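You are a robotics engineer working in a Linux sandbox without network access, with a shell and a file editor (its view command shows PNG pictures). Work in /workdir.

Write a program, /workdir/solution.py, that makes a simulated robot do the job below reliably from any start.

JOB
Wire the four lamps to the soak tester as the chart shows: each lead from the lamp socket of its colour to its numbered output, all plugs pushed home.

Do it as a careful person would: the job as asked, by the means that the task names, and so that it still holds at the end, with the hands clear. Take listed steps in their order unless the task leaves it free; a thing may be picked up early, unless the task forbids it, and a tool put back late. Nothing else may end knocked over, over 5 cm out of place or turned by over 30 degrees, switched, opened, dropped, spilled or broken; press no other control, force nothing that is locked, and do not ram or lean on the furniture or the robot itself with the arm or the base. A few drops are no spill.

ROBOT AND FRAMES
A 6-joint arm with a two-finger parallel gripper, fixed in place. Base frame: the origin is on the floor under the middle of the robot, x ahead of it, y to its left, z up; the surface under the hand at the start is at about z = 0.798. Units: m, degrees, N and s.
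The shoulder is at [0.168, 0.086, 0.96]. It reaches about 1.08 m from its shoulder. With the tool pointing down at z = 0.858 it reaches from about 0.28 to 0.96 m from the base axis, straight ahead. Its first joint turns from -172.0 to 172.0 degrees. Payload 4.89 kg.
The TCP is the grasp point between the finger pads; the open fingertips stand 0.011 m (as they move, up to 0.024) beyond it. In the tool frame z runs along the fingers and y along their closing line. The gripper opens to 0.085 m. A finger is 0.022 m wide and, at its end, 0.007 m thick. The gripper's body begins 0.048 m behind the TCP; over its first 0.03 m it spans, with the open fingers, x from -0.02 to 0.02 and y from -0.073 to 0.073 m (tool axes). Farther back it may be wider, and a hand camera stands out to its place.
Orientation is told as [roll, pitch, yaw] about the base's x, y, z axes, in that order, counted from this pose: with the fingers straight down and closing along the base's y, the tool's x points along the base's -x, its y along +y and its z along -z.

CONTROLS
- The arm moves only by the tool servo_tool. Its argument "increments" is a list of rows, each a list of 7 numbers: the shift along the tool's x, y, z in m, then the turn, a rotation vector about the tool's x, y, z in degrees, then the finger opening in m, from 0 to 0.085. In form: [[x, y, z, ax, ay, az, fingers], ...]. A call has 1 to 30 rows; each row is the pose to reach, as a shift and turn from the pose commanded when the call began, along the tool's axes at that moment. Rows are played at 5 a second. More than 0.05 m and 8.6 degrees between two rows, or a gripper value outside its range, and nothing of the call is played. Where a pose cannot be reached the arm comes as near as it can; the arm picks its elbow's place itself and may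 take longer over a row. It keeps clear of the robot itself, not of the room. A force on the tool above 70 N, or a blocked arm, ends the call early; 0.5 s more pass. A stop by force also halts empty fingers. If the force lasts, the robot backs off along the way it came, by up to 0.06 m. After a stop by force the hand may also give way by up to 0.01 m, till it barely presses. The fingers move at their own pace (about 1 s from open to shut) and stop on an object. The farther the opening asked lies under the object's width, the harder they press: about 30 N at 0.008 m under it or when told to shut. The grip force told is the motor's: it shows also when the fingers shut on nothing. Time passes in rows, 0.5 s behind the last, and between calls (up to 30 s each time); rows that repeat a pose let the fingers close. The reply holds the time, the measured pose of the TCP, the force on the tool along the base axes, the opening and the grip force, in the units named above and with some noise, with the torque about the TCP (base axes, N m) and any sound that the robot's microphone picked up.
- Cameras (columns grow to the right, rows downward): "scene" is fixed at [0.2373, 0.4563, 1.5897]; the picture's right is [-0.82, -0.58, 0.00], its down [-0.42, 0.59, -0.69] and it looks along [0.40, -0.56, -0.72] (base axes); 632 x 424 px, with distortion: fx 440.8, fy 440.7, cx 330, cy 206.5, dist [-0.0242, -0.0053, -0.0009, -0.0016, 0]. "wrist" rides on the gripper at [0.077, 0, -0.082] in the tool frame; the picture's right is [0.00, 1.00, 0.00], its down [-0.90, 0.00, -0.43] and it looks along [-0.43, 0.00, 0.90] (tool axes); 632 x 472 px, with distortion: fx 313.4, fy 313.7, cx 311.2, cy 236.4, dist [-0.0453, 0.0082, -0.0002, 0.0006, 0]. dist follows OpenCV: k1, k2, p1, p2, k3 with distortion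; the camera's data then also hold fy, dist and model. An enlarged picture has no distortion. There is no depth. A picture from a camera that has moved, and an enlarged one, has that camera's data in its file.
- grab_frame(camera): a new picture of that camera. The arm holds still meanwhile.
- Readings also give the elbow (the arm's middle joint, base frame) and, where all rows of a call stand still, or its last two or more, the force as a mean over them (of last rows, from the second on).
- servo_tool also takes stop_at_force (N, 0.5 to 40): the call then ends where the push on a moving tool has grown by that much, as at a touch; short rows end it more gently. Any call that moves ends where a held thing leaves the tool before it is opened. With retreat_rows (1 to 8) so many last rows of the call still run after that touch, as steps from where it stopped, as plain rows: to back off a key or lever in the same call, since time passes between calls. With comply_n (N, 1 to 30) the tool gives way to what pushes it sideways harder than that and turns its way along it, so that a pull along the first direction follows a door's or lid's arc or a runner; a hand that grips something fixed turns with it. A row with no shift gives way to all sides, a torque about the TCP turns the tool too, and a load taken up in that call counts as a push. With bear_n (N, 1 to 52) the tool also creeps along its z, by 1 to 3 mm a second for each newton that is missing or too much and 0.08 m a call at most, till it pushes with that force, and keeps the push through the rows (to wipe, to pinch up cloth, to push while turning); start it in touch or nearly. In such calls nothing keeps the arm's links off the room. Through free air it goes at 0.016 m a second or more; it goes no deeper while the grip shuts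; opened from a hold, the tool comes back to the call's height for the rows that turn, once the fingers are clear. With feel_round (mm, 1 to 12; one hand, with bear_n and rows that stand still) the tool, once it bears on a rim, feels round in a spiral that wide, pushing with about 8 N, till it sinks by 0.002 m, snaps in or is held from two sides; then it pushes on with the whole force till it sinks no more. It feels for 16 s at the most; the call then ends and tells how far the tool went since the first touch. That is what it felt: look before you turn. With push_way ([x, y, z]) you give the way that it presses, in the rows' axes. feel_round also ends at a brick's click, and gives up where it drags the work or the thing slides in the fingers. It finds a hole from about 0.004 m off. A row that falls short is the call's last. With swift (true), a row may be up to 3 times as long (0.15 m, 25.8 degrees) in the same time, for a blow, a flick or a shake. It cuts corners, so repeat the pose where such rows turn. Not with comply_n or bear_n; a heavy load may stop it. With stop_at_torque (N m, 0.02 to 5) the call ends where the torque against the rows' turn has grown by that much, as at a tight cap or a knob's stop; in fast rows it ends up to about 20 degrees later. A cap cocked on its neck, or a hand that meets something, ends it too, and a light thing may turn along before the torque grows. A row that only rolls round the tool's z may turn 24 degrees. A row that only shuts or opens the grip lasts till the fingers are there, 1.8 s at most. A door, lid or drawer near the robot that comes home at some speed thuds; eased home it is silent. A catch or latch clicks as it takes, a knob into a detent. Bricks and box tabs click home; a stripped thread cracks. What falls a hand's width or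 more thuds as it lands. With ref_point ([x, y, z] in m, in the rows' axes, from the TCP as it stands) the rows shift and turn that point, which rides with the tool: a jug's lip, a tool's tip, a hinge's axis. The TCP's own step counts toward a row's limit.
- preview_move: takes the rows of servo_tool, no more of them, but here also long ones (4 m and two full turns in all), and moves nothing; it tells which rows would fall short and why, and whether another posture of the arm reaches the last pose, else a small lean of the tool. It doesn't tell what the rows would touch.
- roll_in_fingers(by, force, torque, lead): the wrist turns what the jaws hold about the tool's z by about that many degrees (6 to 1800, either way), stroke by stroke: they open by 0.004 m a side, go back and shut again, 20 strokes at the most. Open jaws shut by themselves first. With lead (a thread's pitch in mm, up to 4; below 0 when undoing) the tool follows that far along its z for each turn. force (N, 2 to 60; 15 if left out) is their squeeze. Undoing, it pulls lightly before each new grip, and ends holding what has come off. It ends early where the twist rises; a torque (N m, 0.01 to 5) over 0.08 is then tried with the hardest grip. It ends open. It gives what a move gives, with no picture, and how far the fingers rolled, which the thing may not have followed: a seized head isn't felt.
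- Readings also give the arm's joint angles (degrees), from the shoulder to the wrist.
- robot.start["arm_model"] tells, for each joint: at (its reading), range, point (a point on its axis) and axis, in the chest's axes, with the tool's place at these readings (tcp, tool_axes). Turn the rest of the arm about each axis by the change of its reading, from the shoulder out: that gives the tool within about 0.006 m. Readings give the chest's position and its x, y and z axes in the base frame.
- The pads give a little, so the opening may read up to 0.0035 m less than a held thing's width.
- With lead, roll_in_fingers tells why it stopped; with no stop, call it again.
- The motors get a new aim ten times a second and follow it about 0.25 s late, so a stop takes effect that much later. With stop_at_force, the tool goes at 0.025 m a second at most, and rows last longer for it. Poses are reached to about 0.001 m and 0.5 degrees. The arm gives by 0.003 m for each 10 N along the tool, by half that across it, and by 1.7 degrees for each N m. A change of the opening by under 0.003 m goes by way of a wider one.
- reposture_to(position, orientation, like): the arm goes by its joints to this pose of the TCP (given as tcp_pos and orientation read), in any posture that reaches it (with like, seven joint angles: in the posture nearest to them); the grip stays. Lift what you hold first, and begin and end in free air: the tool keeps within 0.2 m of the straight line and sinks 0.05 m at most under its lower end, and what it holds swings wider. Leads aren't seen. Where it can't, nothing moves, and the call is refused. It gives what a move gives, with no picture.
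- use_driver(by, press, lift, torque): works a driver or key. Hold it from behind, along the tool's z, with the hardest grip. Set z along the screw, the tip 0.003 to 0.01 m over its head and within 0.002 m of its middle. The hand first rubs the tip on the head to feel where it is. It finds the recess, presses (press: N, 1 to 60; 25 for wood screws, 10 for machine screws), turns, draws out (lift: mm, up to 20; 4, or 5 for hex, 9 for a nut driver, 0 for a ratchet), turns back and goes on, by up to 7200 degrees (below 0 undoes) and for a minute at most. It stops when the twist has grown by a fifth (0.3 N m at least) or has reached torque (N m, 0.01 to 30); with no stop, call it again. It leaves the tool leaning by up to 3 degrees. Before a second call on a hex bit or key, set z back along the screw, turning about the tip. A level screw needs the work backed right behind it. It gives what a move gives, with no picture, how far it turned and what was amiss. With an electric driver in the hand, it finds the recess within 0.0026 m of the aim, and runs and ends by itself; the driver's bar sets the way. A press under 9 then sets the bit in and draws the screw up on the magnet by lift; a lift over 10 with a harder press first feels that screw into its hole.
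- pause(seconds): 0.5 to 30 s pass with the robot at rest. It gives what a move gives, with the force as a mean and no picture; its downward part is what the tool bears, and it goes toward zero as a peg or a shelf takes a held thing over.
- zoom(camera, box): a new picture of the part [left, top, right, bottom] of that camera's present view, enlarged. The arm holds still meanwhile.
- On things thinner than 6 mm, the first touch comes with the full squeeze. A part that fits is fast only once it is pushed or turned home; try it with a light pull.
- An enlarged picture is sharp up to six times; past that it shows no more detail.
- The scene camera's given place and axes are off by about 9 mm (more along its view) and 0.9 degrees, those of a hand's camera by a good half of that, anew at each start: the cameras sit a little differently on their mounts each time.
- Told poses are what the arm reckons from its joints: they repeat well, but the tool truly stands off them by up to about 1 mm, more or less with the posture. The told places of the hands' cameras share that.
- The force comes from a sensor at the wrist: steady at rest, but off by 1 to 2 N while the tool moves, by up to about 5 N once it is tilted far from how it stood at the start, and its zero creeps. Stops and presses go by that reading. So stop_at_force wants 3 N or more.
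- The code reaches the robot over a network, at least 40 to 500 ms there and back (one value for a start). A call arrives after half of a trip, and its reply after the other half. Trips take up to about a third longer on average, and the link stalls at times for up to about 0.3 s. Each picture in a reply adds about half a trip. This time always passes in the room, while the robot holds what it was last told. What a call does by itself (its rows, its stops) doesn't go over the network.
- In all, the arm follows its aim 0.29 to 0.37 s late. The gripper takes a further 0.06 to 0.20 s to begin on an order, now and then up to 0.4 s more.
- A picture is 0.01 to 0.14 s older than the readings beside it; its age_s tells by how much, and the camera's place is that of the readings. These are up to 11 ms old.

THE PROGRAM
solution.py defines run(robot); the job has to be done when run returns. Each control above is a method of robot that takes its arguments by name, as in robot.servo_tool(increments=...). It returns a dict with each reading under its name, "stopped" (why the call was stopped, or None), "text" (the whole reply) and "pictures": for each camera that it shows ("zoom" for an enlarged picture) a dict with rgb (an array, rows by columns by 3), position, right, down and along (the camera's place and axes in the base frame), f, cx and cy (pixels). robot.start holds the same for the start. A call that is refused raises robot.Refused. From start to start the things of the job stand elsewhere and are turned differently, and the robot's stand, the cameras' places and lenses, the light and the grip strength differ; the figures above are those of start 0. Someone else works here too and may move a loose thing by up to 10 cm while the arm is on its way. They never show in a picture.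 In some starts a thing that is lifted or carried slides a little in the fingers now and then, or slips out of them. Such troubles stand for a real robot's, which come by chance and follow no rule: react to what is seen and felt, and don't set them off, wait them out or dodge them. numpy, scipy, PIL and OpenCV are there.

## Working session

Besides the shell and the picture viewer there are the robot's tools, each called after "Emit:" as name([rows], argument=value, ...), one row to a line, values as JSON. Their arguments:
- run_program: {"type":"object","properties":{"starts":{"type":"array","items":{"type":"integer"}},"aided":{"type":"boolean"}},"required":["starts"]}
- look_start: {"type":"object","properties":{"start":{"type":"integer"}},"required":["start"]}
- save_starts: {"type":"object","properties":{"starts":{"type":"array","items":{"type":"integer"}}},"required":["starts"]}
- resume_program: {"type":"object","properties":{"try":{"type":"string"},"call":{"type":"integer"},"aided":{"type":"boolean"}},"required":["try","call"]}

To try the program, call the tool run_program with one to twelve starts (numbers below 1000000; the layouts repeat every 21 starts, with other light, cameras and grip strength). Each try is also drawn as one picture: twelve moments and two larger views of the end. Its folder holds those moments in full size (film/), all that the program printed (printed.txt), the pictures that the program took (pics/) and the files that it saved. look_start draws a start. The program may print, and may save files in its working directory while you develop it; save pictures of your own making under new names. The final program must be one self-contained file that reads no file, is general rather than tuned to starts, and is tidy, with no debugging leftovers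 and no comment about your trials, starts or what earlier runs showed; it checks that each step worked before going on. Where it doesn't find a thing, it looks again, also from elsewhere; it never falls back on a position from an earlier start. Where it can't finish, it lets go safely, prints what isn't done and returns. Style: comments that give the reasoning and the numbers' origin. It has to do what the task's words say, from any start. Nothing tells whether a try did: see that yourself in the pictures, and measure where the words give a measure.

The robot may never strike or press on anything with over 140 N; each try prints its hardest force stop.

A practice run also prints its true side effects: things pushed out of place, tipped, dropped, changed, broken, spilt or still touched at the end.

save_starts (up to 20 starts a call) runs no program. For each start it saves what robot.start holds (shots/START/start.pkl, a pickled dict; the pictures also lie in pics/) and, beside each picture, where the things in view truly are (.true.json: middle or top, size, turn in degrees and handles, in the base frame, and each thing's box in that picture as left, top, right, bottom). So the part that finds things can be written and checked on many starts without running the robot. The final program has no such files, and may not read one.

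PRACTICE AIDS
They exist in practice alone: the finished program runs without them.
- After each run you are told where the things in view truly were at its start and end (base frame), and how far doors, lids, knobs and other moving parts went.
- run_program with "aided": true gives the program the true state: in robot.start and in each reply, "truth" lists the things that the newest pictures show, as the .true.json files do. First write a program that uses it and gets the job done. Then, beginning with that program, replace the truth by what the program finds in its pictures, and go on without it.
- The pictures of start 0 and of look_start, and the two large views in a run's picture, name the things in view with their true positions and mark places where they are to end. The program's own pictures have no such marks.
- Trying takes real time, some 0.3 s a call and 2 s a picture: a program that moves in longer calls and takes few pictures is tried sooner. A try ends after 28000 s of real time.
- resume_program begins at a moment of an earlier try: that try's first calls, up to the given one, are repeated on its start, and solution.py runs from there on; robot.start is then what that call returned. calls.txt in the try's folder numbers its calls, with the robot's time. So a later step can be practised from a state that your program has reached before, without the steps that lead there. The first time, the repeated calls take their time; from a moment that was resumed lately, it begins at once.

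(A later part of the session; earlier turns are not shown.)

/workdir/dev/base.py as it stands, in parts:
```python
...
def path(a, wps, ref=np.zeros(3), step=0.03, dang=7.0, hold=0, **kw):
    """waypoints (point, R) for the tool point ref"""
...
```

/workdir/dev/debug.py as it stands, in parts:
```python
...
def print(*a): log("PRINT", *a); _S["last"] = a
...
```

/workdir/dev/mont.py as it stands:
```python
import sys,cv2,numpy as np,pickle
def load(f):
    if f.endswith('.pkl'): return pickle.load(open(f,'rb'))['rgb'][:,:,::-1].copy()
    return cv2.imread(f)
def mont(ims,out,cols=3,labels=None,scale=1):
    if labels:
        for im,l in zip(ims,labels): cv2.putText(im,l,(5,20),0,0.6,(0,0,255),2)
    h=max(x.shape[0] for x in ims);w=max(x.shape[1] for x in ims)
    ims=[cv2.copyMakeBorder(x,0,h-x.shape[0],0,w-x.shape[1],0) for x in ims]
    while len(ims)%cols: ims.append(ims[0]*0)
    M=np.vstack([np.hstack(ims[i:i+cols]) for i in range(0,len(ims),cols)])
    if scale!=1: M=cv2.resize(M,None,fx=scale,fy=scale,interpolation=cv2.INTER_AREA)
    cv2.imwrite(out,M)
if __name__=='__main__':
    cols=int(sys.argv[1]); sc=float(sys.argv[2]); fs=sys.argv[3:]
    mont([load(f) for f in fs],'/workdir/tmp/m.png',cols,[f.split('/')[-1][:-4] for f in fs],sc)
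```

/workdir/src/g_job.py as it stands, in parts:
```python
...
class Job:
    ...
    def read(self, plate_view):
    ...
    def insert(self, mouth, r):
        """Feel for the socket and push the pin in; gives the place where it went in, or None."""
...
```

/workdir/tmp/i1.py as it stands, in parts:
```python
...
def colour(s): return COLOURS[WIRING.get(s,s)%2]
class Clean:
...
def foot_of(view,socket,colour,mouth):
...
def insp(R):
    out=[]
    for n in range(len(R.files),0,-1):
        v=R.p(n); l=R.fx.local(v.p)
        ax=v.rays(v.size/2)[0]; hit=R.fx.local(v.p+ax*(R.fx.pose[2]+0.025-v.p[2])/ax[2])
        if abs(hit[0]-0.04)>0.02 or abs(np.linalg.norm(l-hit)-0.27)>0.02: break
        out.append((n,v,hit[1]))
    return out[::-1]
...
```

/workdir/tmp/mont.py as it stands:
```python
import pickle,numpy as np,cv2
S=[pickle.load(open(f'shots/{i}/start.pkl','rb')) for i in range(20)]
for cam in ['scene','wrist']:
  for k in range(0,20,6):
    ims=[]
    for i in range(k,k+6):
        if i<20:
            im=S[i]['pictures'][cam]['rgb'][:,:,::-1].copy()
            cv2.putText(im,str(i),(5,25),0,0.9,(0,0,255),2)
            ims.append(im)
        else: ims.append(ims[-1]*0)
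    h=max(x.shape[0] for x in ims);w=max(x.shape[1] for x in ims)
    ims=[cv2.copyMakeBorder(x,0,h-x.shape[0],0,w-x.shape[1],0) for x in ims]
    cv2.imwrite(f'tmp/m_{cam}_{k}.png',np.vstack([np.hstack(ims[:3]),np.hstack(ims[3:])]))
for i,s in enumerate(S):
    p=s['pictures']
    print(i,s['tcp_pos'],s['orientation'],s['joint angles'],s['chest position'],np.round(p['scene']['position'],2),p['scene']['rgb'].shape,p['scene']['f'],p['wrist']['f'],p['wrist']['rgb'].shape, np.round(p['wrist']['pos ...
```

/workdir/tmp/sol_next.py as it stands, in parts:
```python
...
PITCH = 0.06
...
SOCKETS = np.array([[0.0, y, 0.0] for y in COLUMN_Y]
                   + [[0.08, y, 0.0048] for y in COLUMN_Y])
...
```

```bash
cd /workdir && cp solution.py tmp/sol_042.py && cp -r src tmp/src_v9 && cat tmp/i1.py tmp/i2.py tmp/mm.py && ls runs/042_start116 runs/042_start116/film && ls runs/042_start116/pics | tail -12 && for d in runs/042_*; do echo $d $(cat $d/printed.txt | tr '\n' '|'); done
```

```text
exec(open('/workdir/dev/lib.py').read())
WIRING={10:0, 8:1, 9:2, 12:3, 11:4, 14:5, 15:6, 13:7}
def colour(s): return COLOURS[WIRING.get(s,s)%2]
class Clean:
    def __init__(s,d):
        s.d='/workdir/runs/'+d
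        fs=sorted(glob.glob(s.d+'/pics/*.png'),key=lambda f:(int(os.path.basename(f).split('_')[0]),f))
        s.cast=colour_cast(LP([f for f in fs[:2] if 'wrist' in f][0])); s.files=fs[2:]
        wr=[f for f in s.files[:5]]
        views=[View(LP(f),s.cast) for f in wr[1:5]]
        fx,_=find_fixture(views[0],0.798)
        s.fx,s.me,s.mis=calibrate(views,fx,np.zeros(6))
    def p(s,n): return View(LP(s.files[n-1]),s.cast,s.me)
def foot_of(view,socket,colour,mouth):
    def coloured(points, name=colour):
        return view.sample(name, points, 0.0) > 0.8 * PURE[name]
    hole, heights = mouth + 0.0025 * CIRCLE[::4], np.arange(0.016, 0.038, 0.0002)
    if not view.shows(np.vstack([hole, mouth + 0.04 * UP])).all(): return None
    if np.mean([coloured(hole, name) for name in COLOURS]) < 0.05: return None
    near = [turn(UP * degrees) @ level(view.p - mouth) for degrees in (-20, 0, 20)]
    lines = mouth + 0.00475 * np.array(near)[:, None] + heights[:, None] * UP
    bright = view.sample("bright", lines)
    foot, _ = falling_edge(bright.mean(0), heights)
    above, below = (np.abs(heights - foot - middle) < 0.002 for middle in (0.003, -0.003))
    if not (coloured(hole).mean() > 0.7 and coloured(lines)[:, below].sum() > 45 and above.sum() > 10
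            and np.percentile(bright[:, above], 70) < 0.5 * np.median(bright[:, below])): return None
    return foot
def insp(R):
    out=[]
    for n in range(len(R.files),0,-1):
        v=R.p(n); l=R.fx.local(v.p)
        ax=v.rays(v.size/2)[0]; hit=R.fx.local(v.p+ax*(R.fx.pose[2]+0.025-v.p[2])/ax[2])
        if abs(hit[0]-0.04)>0.02 or abs(np.linalg.norm(l-hit)-0.27)>0.02: break
        out.append((n,v,hit[1]))
    return out[::-1]
if __name__=='__main__':
  for d in sys.argv[1:]:
    R=Clean(d); print(d,'misfit %.2f'%R.mis)
    for n,v,y in insp(R):
        res={s:foot_of(v,s,colour(s),R.fx.sockets[s]) for s in range(16) if abs(SOCKETS[s,1]-y)<PITCH}
        print('  ',n,' '.join('%d:%s'%(s,'-' if f is None else '%.1f'%(f*1e3)) for s,f in res.items()))
exec(open('/workdir/tmp/i1.py').read().split("if __name__")[0])
ims=[];lab=[]
for a in sys.argv[1:]:
    d,n,s=a.split(':'); n=int(n); s=int(s)
    R=Clean(d); v=R.p(n); m=R.fx.sockets[s]
    c=v.project(m+0.013*UP); h=int(0.028*v.scale(m))
    im=cv2.warpAffine(bgr(v),np.array([[1,0,h-c[0]],[0,1,h-c[1]]])*(150/h),(300,300),flags=cv2.INTER_CUBIC)
    ims.append(im); lab.append(a[4:])
mont(ims,'/workdir/tmp/m.png',4,lab,1.0)
import sys,cv2,glob
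sys.path.insert(0,'/workdir/dev')
from mont import mont
d=sys.argv[1]; cols=int(sys.argv[2]); sc=float(sys.argv[3])
fs=[glob.glob(f'/workdir/runs/{d}/pics/{int(n):03d}_*.png')[0] for n in sys.argv[4:]]
mont([cv2.imread(f) for f in fs],'/workdir/tmp/m.png',cols,sys.argv[4:],sc)
runs/042_start116:
calls.txt
film
film.png
pics
printed.txt
solution.py

runs/042_start116/film:
00_0s.png
01_36s.png
02_71s.png
03_110s.png
04_168s.png
05_212s.png
06_312s.png
07_386s.png
08_534s.png
09_734s.png
10_814s.png
11_943s.png
516_zoom.json
516_zoom.png
519_zoom.json
519_zoom.png
522_zoom.json
522_zoom.png
525_zoom.json
525_zoom.png
528_zoom.json
528_zoom.png
531_zoom.json
531_zoom.png
runs/042_start116 All eight leads are plugged in as the chart shows.|
runs/042_start117 All eight leads are plugged in as the chart shows.|
runs/042_start118 All eight leads are plugged in as the chart shows.|
runs/042_start119 All eight leads are plugged in as the chart shows.|
runs/042_start120 All eight leads are plugged in as the chart shows.|
runs/042_start121 All eight leads are plugged in as the chart shows.|
runs/042_start122 All eight leads are plugged in as the chart shows.|
runs/042_start123 All eight leads are plugged in as the chart shows.|
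runs/042_start124 All eight leads are plugged in as the chart shows.|
runs/042_start126 All eight leads are plugged in as the chart shows.|
runs/042_start131 All eight leads are plugged in as the chart shows.|
runs/042_start135 Output 2: the fingers landed on something.|All eight leads are plugged in as the chart shows.|
```

View /workdir/runs/042_start135/film.png

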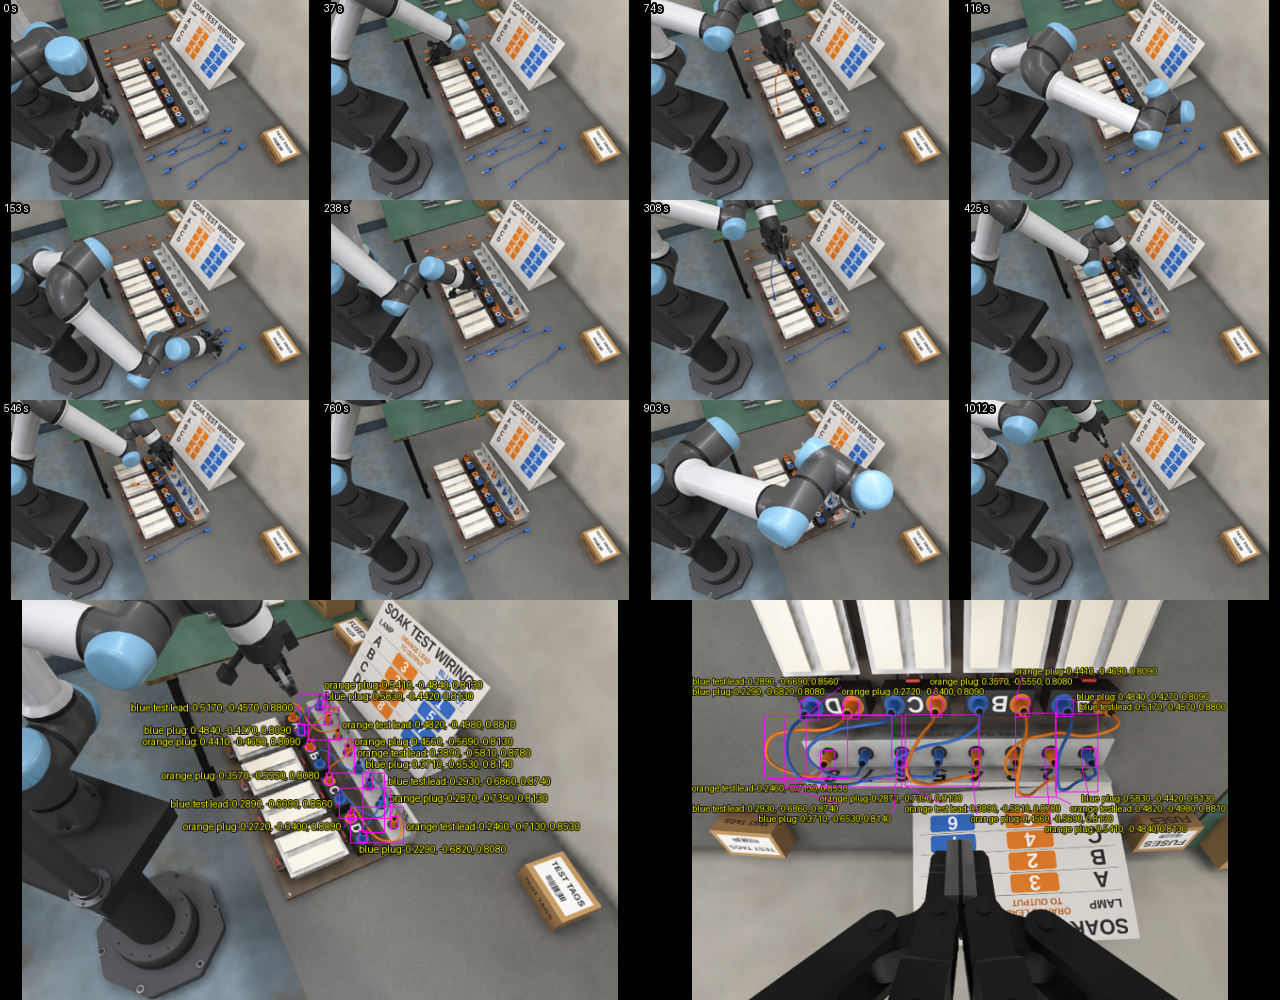

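```bash
cd /workdir && cat > tmp/i3.py <<'E'
exec(open('/workdir/tmp/i1.py').read().split("if __name__")[0])
for d in sys.argv[1:]:
    R=Clean(d); res={s:[] for s in range(16)}; ns=[]
    for n,v,y in insp(R):
        ns.append(n)
        for s in range(16):
            if abs(SOCKETS[s,1]-y)<PITCH:
                f=foot_of(v,s,colour(s),R.fx.sockets[s])
                if f is not None: res[s].append(f*1e3)
    print(d,'pics',ns[0],'-',ns[-1],' '.join('%d:%s'%(s,'/'.join('%.1f'%x for x in f) or '-') for s,f in res.items()))
E
(for s in 116 117 118 119 120 121 122 123 124 135 126 131; do python3 tmp/i3.py 042_start$s > tmp/i3_$s.txt 2>&1 & done; wait); cat tmp/i3_1*.txt; sed -n '/^def socket_shows/,/^$/p' src/*.py; sed -n '/^def socket_shows/,/^def /p' src/d_plug.py | head -50
```

```text
042_start116 pics 74 - 80 0:25.5 1:27.1 2:25.5/25.4 3:27.9/27.4 4:26.5/26.9 5:25.2/26.1 6:25.7/26.3 7:25.7/26.4 8:26.8 9:26.6 10:26.3 11:26.3/25.8 12:26.6 13:26.2 14:26.6/26.5 15:26.5
042_start117 pics 82 - 88 0:26.8 1:28.0 2:27.6/27.6 3:27.6/27.3 4:26.6/27.5/26.9 5:26.2/27.0/26.7 6:28.2 7:28.2 8:27.3 9:26.9 10:27.6 11:27.3/27.1 12:27.8/27.0 13:27.0 14:28.1 15:27.4
042_start118 pics 78 - 88 0:29.6/30.0/29.1/28.6 1:26.8/26.5/27.0/26.4 2:25.8/26.5 3:24.8/25.5 4:26.5/26.9/27.0/26.4 5:29.2/29.1/29.8/27.8 6:26.7 7:26.8 8:26.7/26.9/26.6/26.9 9:26.7/26.8/26.7 10:27.3 11:26.8/27.1 12:27.0/27.0/26.8 13:27.2/27.2 14:26.7 15:27.2
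042_start119 pics 72 - 77 0:26.2 1:26.3 2:25.8 3:26.5 4:26.6/27.0/26.6 5:26.4/26.9/26.3 6:25.5 7:25.2 8:26.9 9:26.8 10:26.6 11:26.7 12:27.2/26.8 13:26.9 14:26.6 15:26.4
042_start120 pics 72 - 78 0:26.1 1:26.5 2:25.9/26.6 3:26.1/26.5 4:26.7/27.4 5:26.4/26.8 6:26.5/27.6 7:26.1/26.8 8:26.5 9:26.7 10:26.6 11:26.2/26.6 12:26.5/26.7 13:26.7 14:30.2/26.5 15:26.4
042_start121 pics 75 - 80 0:26.5 1:27.2 2:25.8 3:26.0 4:26.4/26.9/25.9 5:25.6/25.8/25.3 6:26.0 7:26.4 8:27.8 9:26.9 10:26.4 11:26.1 12:26.5/26.4/26.4 13:27.2 14:26.0 15:25.9
042_start122 pics 72 - 76 0:26.8 1:27.6 2:26.6/26.8 3:26.8/27.0 4:26.7 5:27.1 6:28.4 7:26.9 8:27.5 9:27.3 10:27.3 11:26.2/26.4 12:26.9 13:26.3 14:28.7 15:26.3
042_start123 pics 77 - 83 0:26.1 1:28.5 2:25.8 3:26.3 4:26.0/25.9/25.9 5:28.3/27.7/28.2 6:25.6/25.7 7:26.7/26.5 8:26.8 9:26.9 10:26.9 11:26.8 12:26.8/27.0 13:26.5 14:31.4/26.2 15:26.5
042_start124 pics 75 - 81 0:26.3 1:27.5 2:27.2/27.8 3:26.1/26.6 4:27.7/27.8/27.4 5:26.0/25.8/26.2 6:27.9 7:27.1 8:26.6 9:26.3 10:26.9 11:26.7/27.0 12:26.1/26.8 13:26.7 14:26.6 15:26.3
042_start126 pics 76 - 81 0:24.9 1:28.3 2:26.2 3:27.9 4:26.7/27.3/26.3 5:26.0/26.3/25.7 6:26.1 7:24.3 8:26.7 9:26.5 10:26.7 11:26.5 12:26.4/26.7 13:29.8/26.2 14:26.1 15:26.1
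042_start131 pics 72 - 80 0:27.6 1:28.3 2:29.6/28.8/29.2/27.0 3:28.3/27.5/28.5/27.0 4:28.4/28.8 5:27.6/27.6 6:27.0/26.7 7:27.6/27.0 8:26.3 9:26.3 10:26.8/26.7/27.0 11:26.8/26.6/26.7/26.8 12:27.2 13:26.5 14:30.9/27.0 15:27.2/27.0
042_start135 pics 80 - 86 0:25.6 1:25.6 2:24.8/24.5 3:25.5/25.5 4:25.3/25.5 5:25.4/25.8 6:25.0/24.9 7:25.4/25.9 8:27.7 9:27.2 10:27.1 11:27.2/26.7 12:26.8 13:25.9 14:26.4/25.7 15:26.8
def socket_shows(view, socket, colour, mouth):
    """What a picture tells of a socket: "home", "high", "empty", or None if it is hidden.  The
    black sleeve of a plug that is home seems to begin 27 mm over the socket, give or take 0.7;
    one that has not snapped in stands 3 mm higher or more."""

def socket_shows(view, socket, colour, mouth):
    """What a picture tells of a socket: "home", "high", "empty", or None if it is hidden.  The
    black sleeve of a plug that is home seems to begin 27 mm over the socket, give or take 0.7;
    one that has not snapped in stands 3 mm higher or more."""

    def coloured(points, name=colour):
        return view.sample(name, points, 0.0) > 0.8 * PURE[name]

    hole, heights = mouth + 0.0025 * CIRCLE[::4], np.arange(0.016, 0.038, 0.0002)
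    if not view.shows(np.vstack([hole, mouth + 0.04 * UP])).all():
        return None
    if np.mean([coloured(hole, name) for name in COLOURS]) < 0.05:
        return "empty" if find_ring(view, socket, mouth, 0.002) is not None else None
    # Three lines up the body, over its back and along the sleeve, whose radius is 4.75 mm.
    near = [turn(UP * degrees) @ level(view.p - mouth) for degrees in (-20, 0, 20)]
    lines = mouth + 0.00475 * np.array(near)[:, None] + heights[:, None] * UP
    bright = view.sample("bright", lines)
    foot, _ = falling_edge(bright.mean(0), heights)
    above, below = (np.abs(heights - foot - middle) < 0.002 for middle in (0.003, -0.003))
    # A plug hides the hole, which tells it from the coloured ring round an empty socket.
    if not (coloured(hole).mean() > 0.7 and coloured(lines)[:, below].sum() > 45 and above.sum() > 10
            and np.percentile(bright[:, above], 70) < 0.5 * np.median(bright[:, below])):
        return None
    return "home" if foot < 0.0287 else "high"


# ---------------------------------------------------------------- cords in pictures

def cord_points(view, fixture, plugs):
```

```bash
cd /workdir && cat > tmp/c1.py <<'E'
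import sys,cv2,glob,os
sys.path.insert(0,'/workdir/dev')
from mont import mont
ims=[];lab=[];ends=[]
for s in sys.argv[1:]:
    fs=sorted(glob.glob(f'/workdir/runs/042_start{s}/pics/*.png'),key=lambda f:(int(os.path.basename(f).split('_')[0]),f))
    z=[f for f in fs if 'zoom' in f][0]
    im=cv2.imread(z); im=cv2.rotate(im,cv2.ROTATE_180)
    ims.append(cv2.resize(im,(400,int(400*im.shape[0]/im.shape[1])),interpolation=cv2.INTER_AREA)); lab.append(s)
    f=cv2.imread(f'/workdir/runs/042_start{s}/film.png'); ends.append(f[600:1000,692:1228])
mont(ims,'/workdir/tmp/m.png',4,lab,1.0)
mont(ends,'/workdir/tmp/m2.png',3,lab,1.0)
E
python3 tmp/c1.py 116 117 118 119 120 121 122 123 124 135 126 131
```

```text
(no output)
```

View /workdir/tmp/m.png

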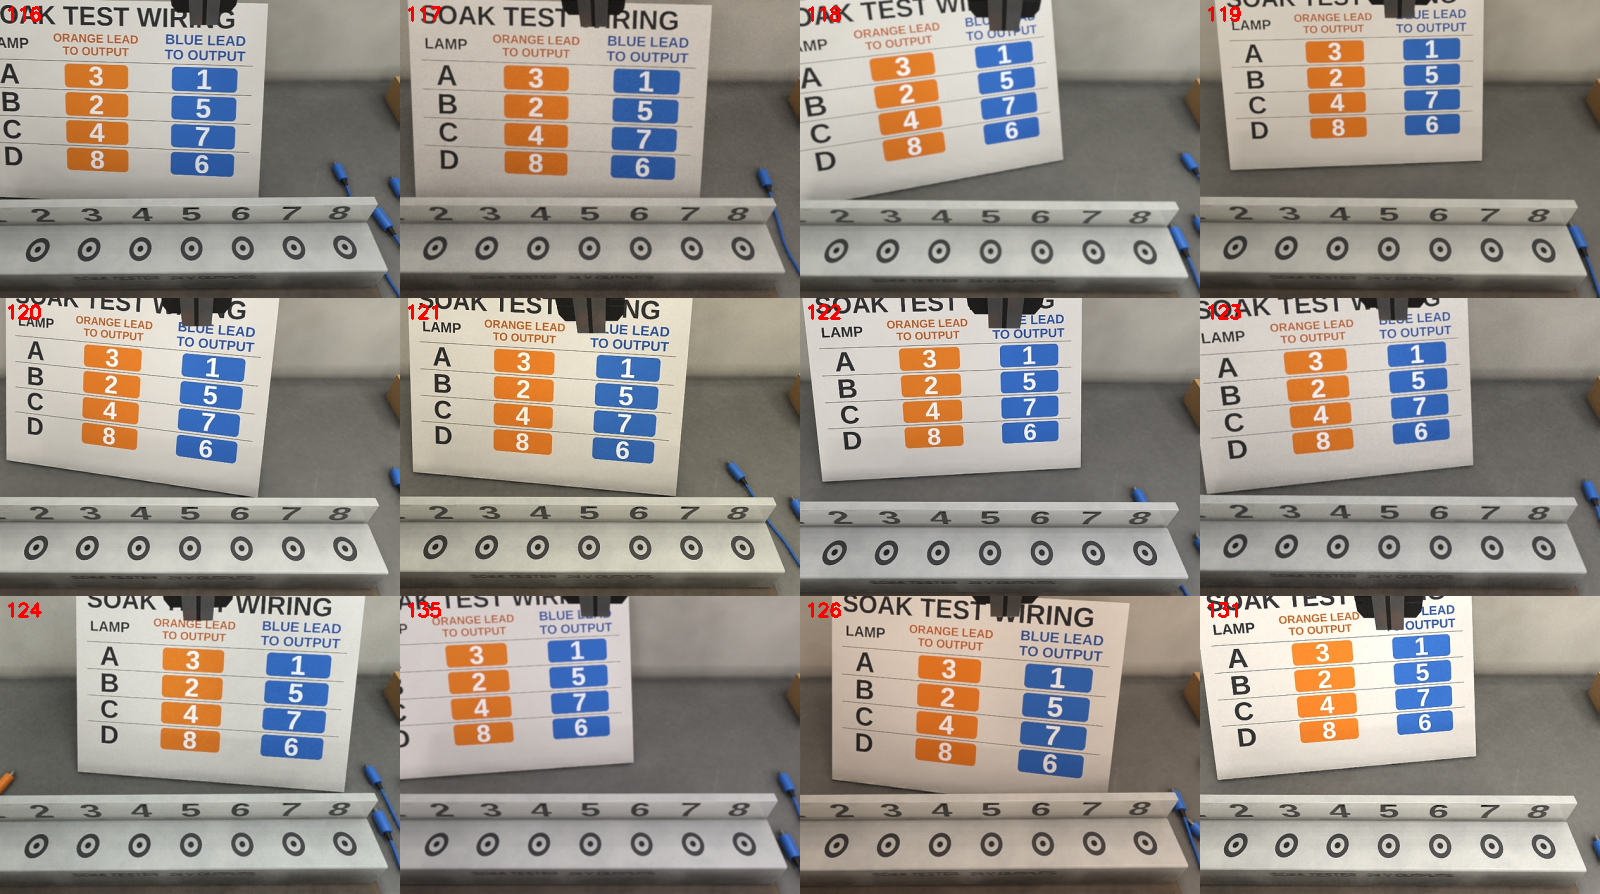

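View /workdir/tmp/m2.png

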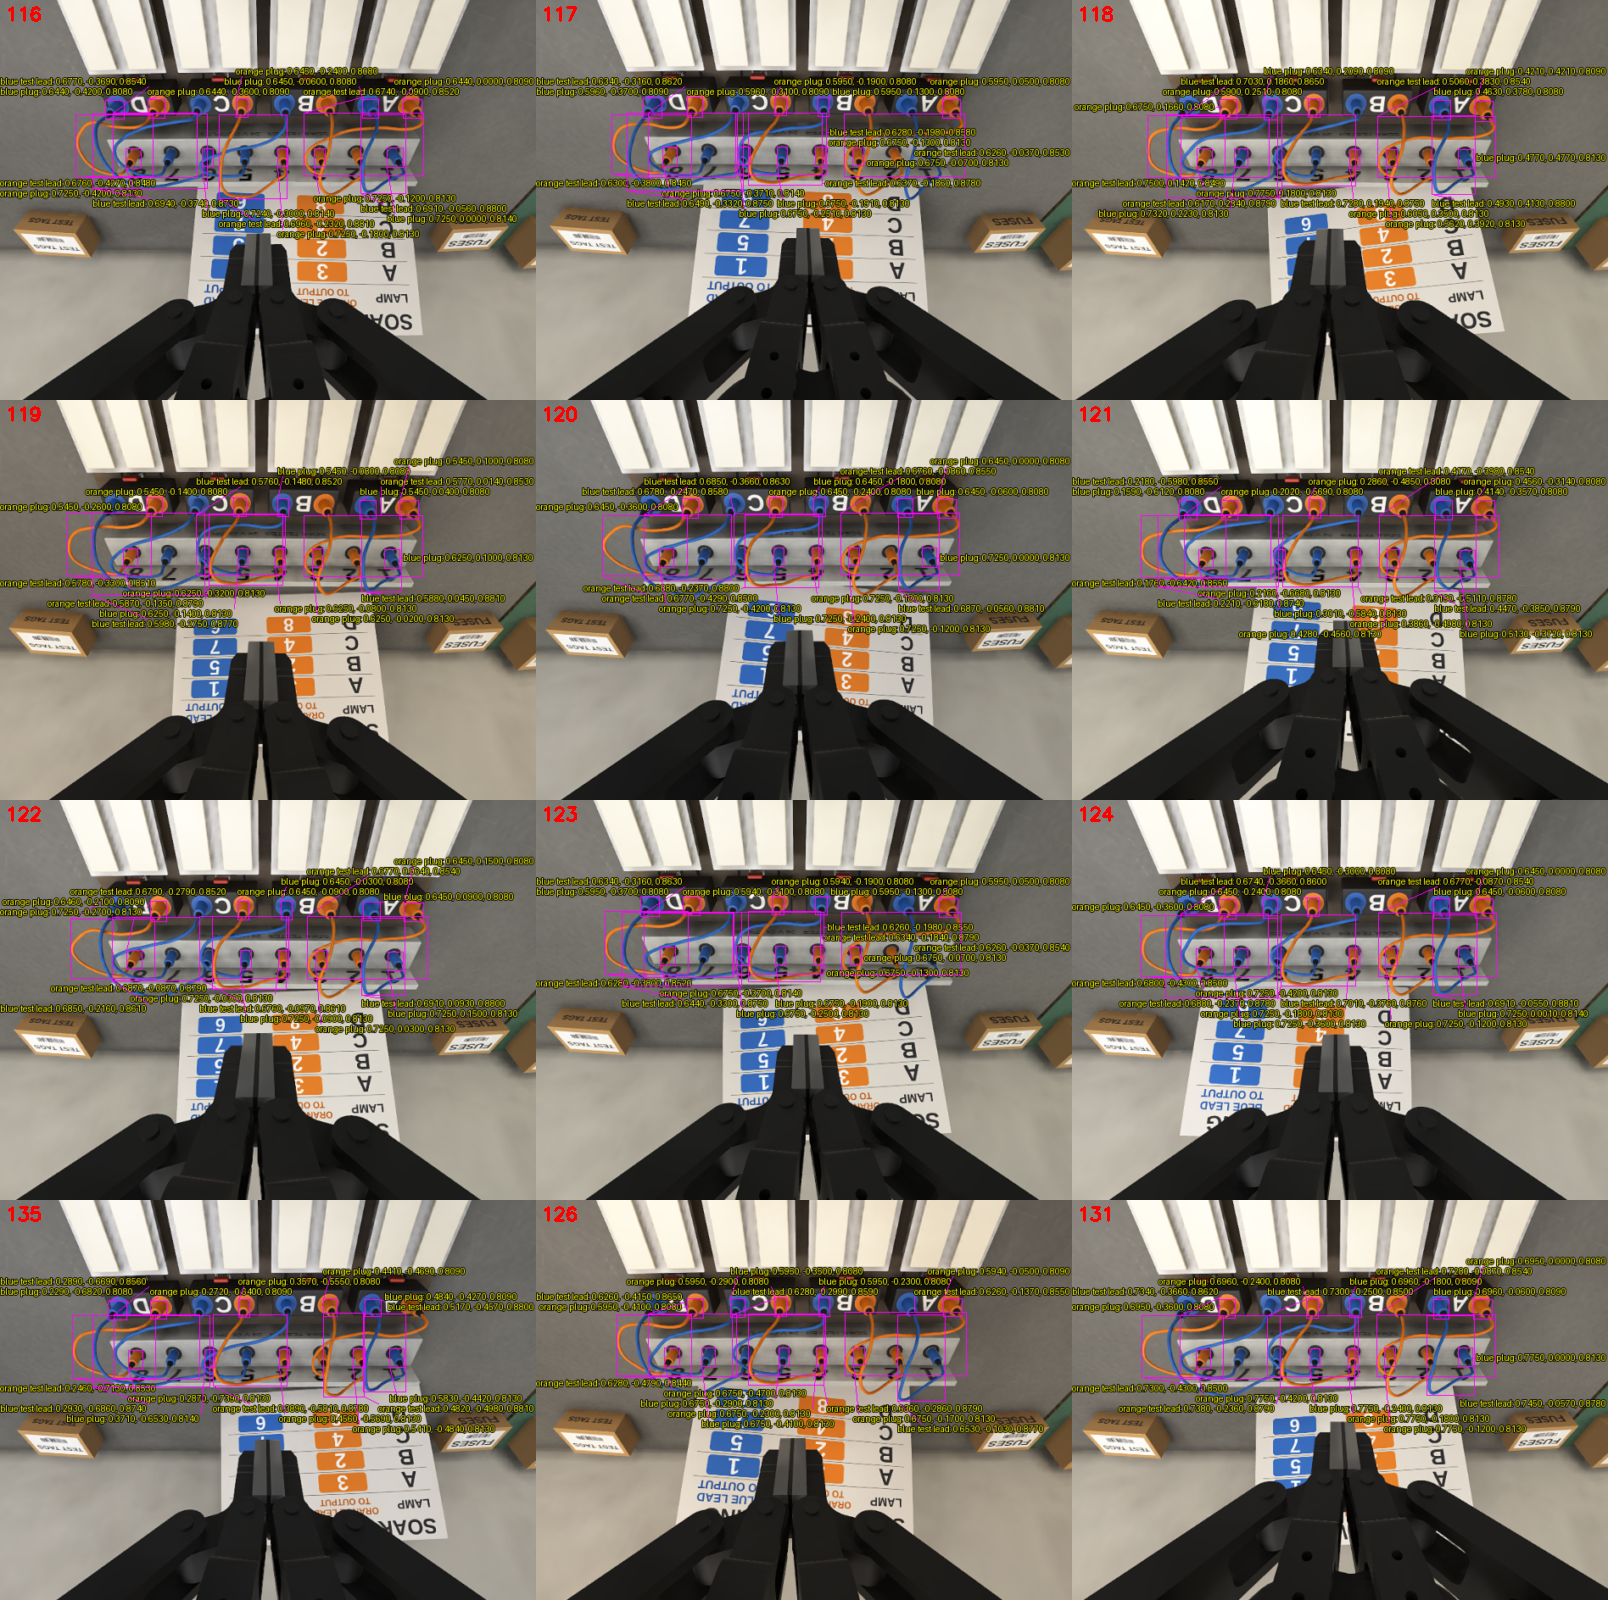

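```bash
cd /workdir && head -12 runs/042_start135/calls.txt | cut -c1-220; for d in runs/042_*; do echo $d $(grep -c . $d/calls.txt) $(grep -o -i "thud\|pop\|left the\|slid[a-z]*\|out of reach\|refused" $d/calls.txt | sort | uniq -c | tr '\n' ' '); done; grep -n -i "stop" runs/042_start135/calls.txt | cut -c1-200 | head -40
```

```text
1 0.2 s grab_frame
2 0.8 s preview_move
3 5.4 s servo_tool
4 5.6 s grab_frame
5 6.2 s preview_move
6 10.0 s servo_tool
7 10.3 s grab_frame
8 10.7 s preview_move
9 13.3 s servo_tool
10 13.5 s grab_frame
11 14.0 s preview_move
12 17.4 s servo_tool
runs/042_start116 481
runs/042_start117 505
runs/042_start118 509
runs/042_start119 477
runs/042_start120 477
runs/042_start121 506
runs/042_start122 471
runs/042_start123 487
runs/042_start124 483
runs/042_start126 483
runs/042_start131 483
runs/042_start135 502
```

```bash
cd /workdir && cat src/a_head.py src/c_view.py | grep -v '# DEV$'
```

```text
"""Wire four lamps to the soak tester as the chart shows."""

import functools
import itertools
import re
from collections import Counter

import cv2
import numpy as np
from scipy.ndimage import gaussian_filter1d, label, map_coordinates
from scipy.optimize import least_squares, linear_sum_assignment
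from scipy.signal import convolve
from scipy.spatial.transform import Rotation

UP = np.array([0.0, 0.0, 1.0])
TOOL_DOWN = np.diag([-1.0, 1.0, -1.0])  # tool axes at orientation [0, 0, 0]

# The plug, measured in enlarged pictures: a coloured cylinder with the pin at
# its front and a black sleeve at its back.  Its "centre" is the cylinder's.
PLUG_R, PLUG_HALF, PIN = 0.0075, 0.013, 0.010
CORD_R, CORD_LENGTH = 0.002, 0.255

# The fixture, triangulated from hand-camera pictures.  Its frame has the origin
# amid the row of lamp sockets, in their face; x runs to the tester, y along the
# row towards lamp A and output 1.  Where it stands is found anew in every run.
PITCH = 0.06
COLUMN_Y = 0.21 - PITCH * np.arange(8)
SOCKETS = np.array([[0.0, y, 0.0] for y in COLUMN_Y]
                   + [[0.08, y, 0.0048] for y in COLUMN_Y])
RING_R = [0.0149] * 8 + [0.0125] * 8
TABLE_Z, RIM_Z, STRIP_Z = -0.0561, 0.003, 0.011
LAMP_Y = (0.18, 0.06, -0.06, -0.18)
STRIP_Y = [y + side for y in LAMP_Y for side in (0.025, -0.025)]
# Its solid parts as boxes: x from, to; y from, to; top.
SOLIDS = np.array(
    [[-2.0, 2.0, -2.0, 2.0, TABLE_Z],                                # table
     [-0.215, 0.115, -0.252, 0.252, -0.045],                         # base board
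     [0.055, 0.110, -0.247, 0.247, 0.0048],                          # tester
     [0.108, 0.116, -0.247, 0.247, 0.047]]                           # its number plate
    + [[-0.185, -0.045, y - 0.0515, y + 0.0515, RIM_Z] for y in LAMP_Y]
    + [[-0.180, -0.050, y - 0.0175, y + 0.0175, STRIP_Z] for y in STRIP_Y]
    + [[-0.018, 0.018, y - 0.049, y + 0.049, 0.0] for y in LAMP_Y]   # socket boxes
    + [[-0.207, -0.022, y - 0.016, y + 0.016, 0.0] for y in LAMP_Y])  # lamp clamps

# The fingertips stand this far beyond the TCP at openings under 0.035 m.
TIP_Z, FINGER_HALF = 0.0237, 0.011


class Trouble(Exception):
    """A step did not work out; the caller looks again and retries."""


# ---------------------------------------------------------------- geometry

def unit(v):
    v = np.asarray(v, float)
    return v / np.linalg.norm(v, axis=-1, keepdims=True)


def turn(rotation_vector):
    """Rotation matrix of a rotation vector in degrees."""
    return Rotation.from_rotvec(np.asarray(rotation_vector, float), degrees=True).as_matrix()


def turn_of(matrix):
    return Rotation.from_matrix(matrix).as_rotvec(degrees=True)


def turn_onto(a, b):
    """The smallest rotation that takes direction a to direction b."""
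    axis = np.cross(a, b)
    size = np.linalg.norm(axis)
    return turn(axis / max(size, 1e-12) * np.degrees(np.arctan2(size, a @ b)))


def level(v):
    return unit([v[0], v[1], 0.0])


def segment_distance(points, a, b):
    """Distance of points from the segment a-b."""
    t = np.clip((points - a) @ (b - a) / max((b - a) @ (b - a), 1e-12), 0, 1)
    return np.linalg.norm(points - a - t[..., None] * (b - a), axis=-1)


# ---------------------------------------------------------------- pictures

def colour_cast(picture):
    """A camera's tint, from the greys that make up most of the room."""
    pixels = cv2.GaussianBlur(np.asarray(picture["rgb"], np.float32), (0, 0), 1.5).reshape(-1, 3)
    grey = pixels.mean(1)
    plain = (grey > 70) & (pixels.max(1) < 245) & (np.ptp(pixels, axis=1) < 0.25 * grey)
    return np.median(pixels[plain] / grey[plain, None], axis=0) if plain.any() else np.ones(3)


class View:
    """A picture with its camera, in the base frame."""

    def __init__(self, picture, cast=np.ones(3), mount_error=np.zeros(6)):
        self.rgb = (np.asarray(picture["rgb"]) / cast).astype(np.float32)
        self.told_p = np.array(picture["position"], float)
        self.told_r = Rotation.from_matrix(
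            np.c_[picture["right"], picture["down"], picture["along"]]).as_matrix()
        self.f = np.array([picture["f"], picture.get("fy") or picture["f"]], float)
        self.centre = np.array([picture["cx"], picture["cy"]], float)
        self.dist = np.array(picture.get("dist", np.zeros(5)), float)
        self.size = np.array(self.rgb.shape[1::-1])
        self.maps = {}
        self.correct(mount_error)

    def correct(self, mount_error):
        """Apply the camera's shift (m) and turn (degrees) on its mount."""
        self.p = self.told_p + self.told_r @ mount_error[:3]
        self.r = self.told_r @ turn(mount_error[3:])

    def project(self, points):
        local = (np.asarray(points) - self.p) @ self.r
        # Points behind or far beside the camera are kept outside the picture.
        x, y = np.moveaxis(np.clip(local[..., :2] / np.maximum(local[..., 2:], 1e-6), -1.8, 1.8), -1, 0)
        k1, k2, p1, p2, k3 = self.dist
        r2 = x * x + y * y
        gain = 1 + r2 * (k1 + r2 * (k2 + r2 * k3))
        return self.centre + self.f * np.stack([x * gain + 2 * p1 * x * y + p2 * (r2 + 2 * x * x),
                                                y * gain + p1 * (r2 + 2 * y * y) + 2 * p2 * x * y], -1)

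    def rays(self, pixels):
        flat = (np.asarray(pixels, float).reshape(-1, 1, 2) - self.centre) / self.f
        flat = cv2.undistortPoints(flat, np.eye(3), self.dist).reshape(-1, 2)
        return unit(np.c_[flat, np.ones(len(flat))]) @ self.r.T

    def scale(self, point):
        """Pixels per metre at a point."""
        return self.f[0] / max((point - self.p) @ self.r[:, 2], 1e-3)

    def shows(self, points, border=3):
        pixels = self.project(points)
        return np.all((pixels > border) & (pixels < self.size - border), axis=-1)

    def map(self, name):
        """'grey' is the mean of the channels and 'bright' the strongest.  'orange' and 'blue' tell how
        pure that colour is, whatever the light: about 0.4 on the leads, under 0.1 on the bench."""
        if name not in self.maps:
            red, green, blue = np.moveaxis(cv2.GaussianBlur(self.rgb, (0, 0), 0.6), -1, 0)
            light = np.minimum(red + green + blue + 25, 450)  # capped, for whitish highlights
            if name == "grey":
                self.maps[name] = (red + green + blue) / 3
            elif name == "bright":
                self.maps[name] = np.max([red, green, blue], axis=0)
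            elif name == "orange":  # the second term rules out the clamps' red
                self.maps[name] = np.minimum(red - blue, 5 * (green - blue)) / light
            else:
                self.maps[name] = (blue - red) / light
        return self.maps[name]

    def mask(self, colour, strictness=1.0):
        return (self.map(colour) > strictness * PURE[colour]).astype(np.uint8)

    def read(self, name, pixels, outside=np.nan):
        return map_coordinates(self.map(name), [pixels[..., 1], pixels[..., 0]], order=1, cval=outside)

    def sample(self, name, points, outside=np.nan):
        return self.read(name, self.project(points), outside)


PURE = {"orange": 0.24, "blue": 0.21}  # about half-way between a lead and its background
COLOURS = ("orange", "blue")  # of the lamp sockets, alternating from lamp A on


class Camera:
    """The hand camera."""

    def __init__(self, robot, arm):
        self.robot, self.arm = robot, arm
        picture = robot.start["pictures"]["wrist"]
        self.cast, self.mount_error = colour_cast(picture), np.zeros(6)
        self.lens = View(picture)  # moved into tool axes, it tells where things will appear
        self.lens.told_p, self.lens.told_r = arm.r.T @ (self.lens.p - arm.p), arm.r.T @ self.lens.r
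        self.lens.correct(self.mount_error)

    def look(self):
        return View(self.robot.grab_frame(camera="wrist")["pictures"]["wrist"], self.cast, self.mount_error)

    def zoom(self, point, radius):
        """An enlarged picture that shows at least this far round a point."""
        self.lens.correct(self.mount_error)
        local, size = self.arm.r.T @ (point - self.arm.p), self.lens.size
        share = np.clip(2 * radius * self.lens.scale(local) / size[1], 1 / 6, 1)  # sharp up to six times
        corner = np.clip(self.lens.project(local) - share * size / 2, 0, (1 - share) * size)
        reply = self.robot.zoom(camera="wrist", box=[int(v) for v in (*corner, *(corner + share * size))])
        return View(reply["pictures"]["zoom"], self.cast, self.mount_error)

    def pose_for(self, target, heading, slant, distance):
        """The tool pose that looks at a target along a heading, `slant` degrees off the
        vertical.  It appears 15 degrees above the picture's middle, clear of the fingers."""
        side = np.cross(UP, heading)
        rot = turn(side * (10.5 - slant)) @ np.c_[heading, side, UP] @ TOOL_DOWN
        eye = target + distance * turn(-side * slant) @ UP
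        return eye - rot @ self.lens.p, rot


def falling_edge(profiles, offsets):
    """Where each profile falls most steeply, and by how much it falls there."""
    slope = -gaussian_filter1d(profiles, 2.0, axis=-1, order=1, mode="nearest")
    index = np.arange(slope.shape[-1])
    near = np.abs(index - slope.argmax(-1)[..., None]) <= 6
    weight = np.clip(slope - 0.5 * slope.max(-1, keepdims=True), 0, None) * near
    return (weight * offsets).sum(-1) / (weight.sum(-1) + 1e-12), (slope * near).sum(-1)


# ---------------------------------------------------------------- the fixture

class Fixture:
    """The lamp board's place: its origin and its turn about the vertical."""

    def __init__(self, pose):
        self.pose = np.array(pose, float)  # x, y, z, degrees
        self.r = turn(UP * self.pose[3])
        self.x, self.y = self.r[:, 0], self.r[:, 1]
        self.sockets = self.at(SOCKETS)

    def at(self, local):
        return self.pose[:3] + np.asarray(local, float) @ self.r.T

    def local(self, points):
        return (np.asarray(points) - self.pose[:3]) @ self.r

    def heading(self, degrees):
        return self.r @ turn(UP * degrees)[:, 0]

    def height(self, points):
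        """Height of the table or fixture under the points."""
        x, y, _ = np.moveaxis(self.local(points)[..., None, :], -1, 0)
        over = (x > SOLIDS[:, 0]) & (x < SOLIDS[:, 1]) & (y > SOLIDS[:, 2]) & (y < SOLIDS[:, 3])
        return self.pose[2] + np.where(over, SOLIDS[:, 4], TABLE_Z).max(-1)

    def distance(self, points):
        """Distance of the points from table and fixture, below 0 inside."""
        x, y, z = np.moveaxis(self.local(points)[..., None, :], -1, 0)
        out = np.stack([np.maximum(SOLIDS[:, 0] - x, x - SOLIDS[:, 1]),
                        np.maximum(SOLIDS[:, 2] - y, y - SOLIDS[:, 3]), z - SOLIDS[:, 4]])
        return (np.linalg.norm(np.maximum(out, 0), axis=0) + np.minimum(out.max(0), 0)).min(-1)

    def resting_place(self, origin, ray, radius):
        """Where on a ray a round thing of this radius would lie."""
        far = (self.pose[2] + TABLE_Z + radius - origin[2]) / min(ray[2], -0.2)
        points = origin + np.linspace(0.3, 1, 150)[:, None] * far * ray
        down = points[:, 2] - radius <= self.height(points)
        return points[down.argmax() if down.any() else -1]


CIRCLE = np.array([[np.cos(a), np.sin(a), 0] for a in np.arange(48) * np.pi / 24])


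def ring_profile(view, index, points):
    """A reading that is high on socket ring `index` and about 0.4 lower round it."""
    if index < 8:
        return view.sample(COLOURS[index % 2], points)
    return -0.4 * np.log(view.sample("grey", points) + 10)


def find_ring(view, index, guess, search):
    """The centre of a socket's ring near the guess and in the plane of the guess,
    or None.  A third of the ring may be hidden."""
    radius = RING_R[index]
    grid = np.linspace(-search, search, 2 * int(search / 0.0015) + 3)
    tries = guess + np.array([[x, y, 0] for x in grid for y in grid])
    step = (ring_profile(view, index, tries[:, None] + CIRCLE[::2] * (radius - 0.002))
            - ring_profile(view, index, tries[:, None] + CIRCLE[::2] * (radius + 0.002)))
    centre = tries[np.clip(np.nan_to_num(step), -0.2, 0.2).mean(1).argmax()]
    offsets = np.linspace(-0.0025, 0.0025, 31)
    for _ in range(2):
        profiles = ring_profile(view, index, centre + CIRCLE[:, None] * (radius + offsets)[:, None])
        edge, fall = falling_edge(np.nan_to_num(profiles), offsets)
        good = (fall > 0.08) & np.isfinite(profiles).all(1)
        design = np.c_[CIRCLE[:, :2], np.ones(len(CIRCLE))]
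        for limit in (0.0015, 0.0008, 0.0005):
            if good.sum() < 30:
                return None
            fit = np.linalg.lstsq(design[good], edge[good], rcond=None)[0]
            good &= np.abs(edge - design @ fit) < limit
        centre = centre + [fit[0], fit[1], 0]
    return centre if good.sum() >= 30 and abs(fit[2]) < 0.0012 else None


def ring_spots(view, colour, height):
    """Where patches the size of a lamp socket's ring lie, taken to be at this height."""
    spots = [np.full(3, np.inf)]
    for strictness in (1.0, 0.7, 0.45):  # glare and blur make some rings pale
        _, _, stats, centres = cv2.connectedComponentsWithStats(view.mask(colour, strictness))
        for (_, _, width, tall, pixels), ray in zip(stats[1:], view.rays(centres)[1:]):
            place = view.p + ray * (height - view.p[2]) / min(ray[2], -0.1)
            area = pixels / view.scale(place) ** 2 * (ray @ view.r[:, 2]) / max(-ray[2], 0.1)
            # A ring's face measures 5.3 square centimetres.
            if (2.5e-4 < area < 12e-4 and pixels > 0.35 * width * tall
                    and np.linalg.norm(spots - place, axis=1).min() > 0.012):
                spots.append(place)
    return np.array(spots[1:]).reshape(-1, 3)


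def find_fixture(view, height):
    """Look for the row of eight coloured rings in a picture.  Gives the fixture
    and how many rings agree.  `height` needs to be right to about 5 cm only."""
    spots = [ring_spots(view, colour, height) for colour in COLOURS]
    best = (0, 0.0, None)
    for orange in spots[0]:
        for blue in spots[1]:
            gap = np.linalg.norm(orange - blue)
            if not 0.8 * PITCH < gap < 1.2 * PITCH:
                continue
            for first, second in [(i, i + s) for i in (0, 2, 4, 6) for s in (1, -1) if i + s >= 0]:
                columns, places = [first, second], [orange, blue]
                for column in sorted(set(range(8)) - {first, second}, key=lambda c: abs(c - first)):
                    slope, start = np.polyfit(columns, places, 1)
                    miss = np.linalg.norm(spots[column % 2] - start - slope * column, axis=1)
                    if miss.min() < 0.011:
                        columns.append(column)
                        places.append(spots[column % 2][miss.argmin()])
                if len(columns) < max(4, best[0]):
                    continue
                # The pitch as it appears tells the true height of the row.
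                slope, start = np.polyfit(columns, places, 1)
                origin = view.p + (start + 3.5 * slope - view.p) * PITCH / np.linalg.norm(slope)
                fixture = Fixture([*origin, np.degrees(np.arctan2(slope[0], -slope[1]))])
                # The pale tester, not the dark board, must lie 8 cm behind the row.
                between = np.array([[x, y + 0.03, 0.0048] for x in (0.075, 0.085) for y in COLUMN_Y[1:]])
                pale = np.mean(view.sample("grey", fixture.at(between), 0.0)
                               - view.sample("grey", fixture.at(between * [0.45, 1, 0]), 0.0))
                if (len(columns), pale) > best[:2] and pale > 15:
                    best = (len(columns), pale, fixture)
    return best[2], best[0]


def calibrate(views, fixture, mount_error):
    """Fit the fixture's place and the hand camera's mounting error to the socket
    rings in pictures from several sides.  Also gives the misfit in pixels."""
    fit = None
    for search in (0.012, 0.003):
        seen = []
        for view in views:
            view.correct(mount_error)
            rings = [(i, find_ring(view, i, fixture.sockets[i], search)) for i in range(16)]
            rings = [(i, view.project(ring)) for i, ring in rings if ring is not None]
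            if len(rings) >= 4:
                seen.append((view, [i for i, _ in rings], np.array([pixel for _, pixel in rings])))
        if len(seen) < min(3, len(views)):
            raise Trouble("too few socket rings in view")

        def misfit(x):
            sockets = Fixture(x[:4]).sockets
            parts = [0.2 * x[4:] / [0.005, 0.005, 0.005, 0.6, 0.6, 0.6]]  # the stated mounting errors
            for view, which, pixels in seen:
                view.correct(x[4:])
                parts.append((view.project(sockets[which]) - pixels).ravel())
            return np.concatenate(parts)

        fit = least_squares(misfit, np.r_[fixture.pose, mount_error], loss="soft_l1", f_scale=0.4,
                            x_scale=[1e-3] * 3 + [0.2] + [1e-3] * 3 + [0.2] * 3)
        fixture, mount_error = Fixture(fit.x[:4]), fit.x[4:]
    for view in views:
        view.correct(mount_error)
    return fixture, mount_error, float(np.median(np.abs(fit.fun[6:])))
```

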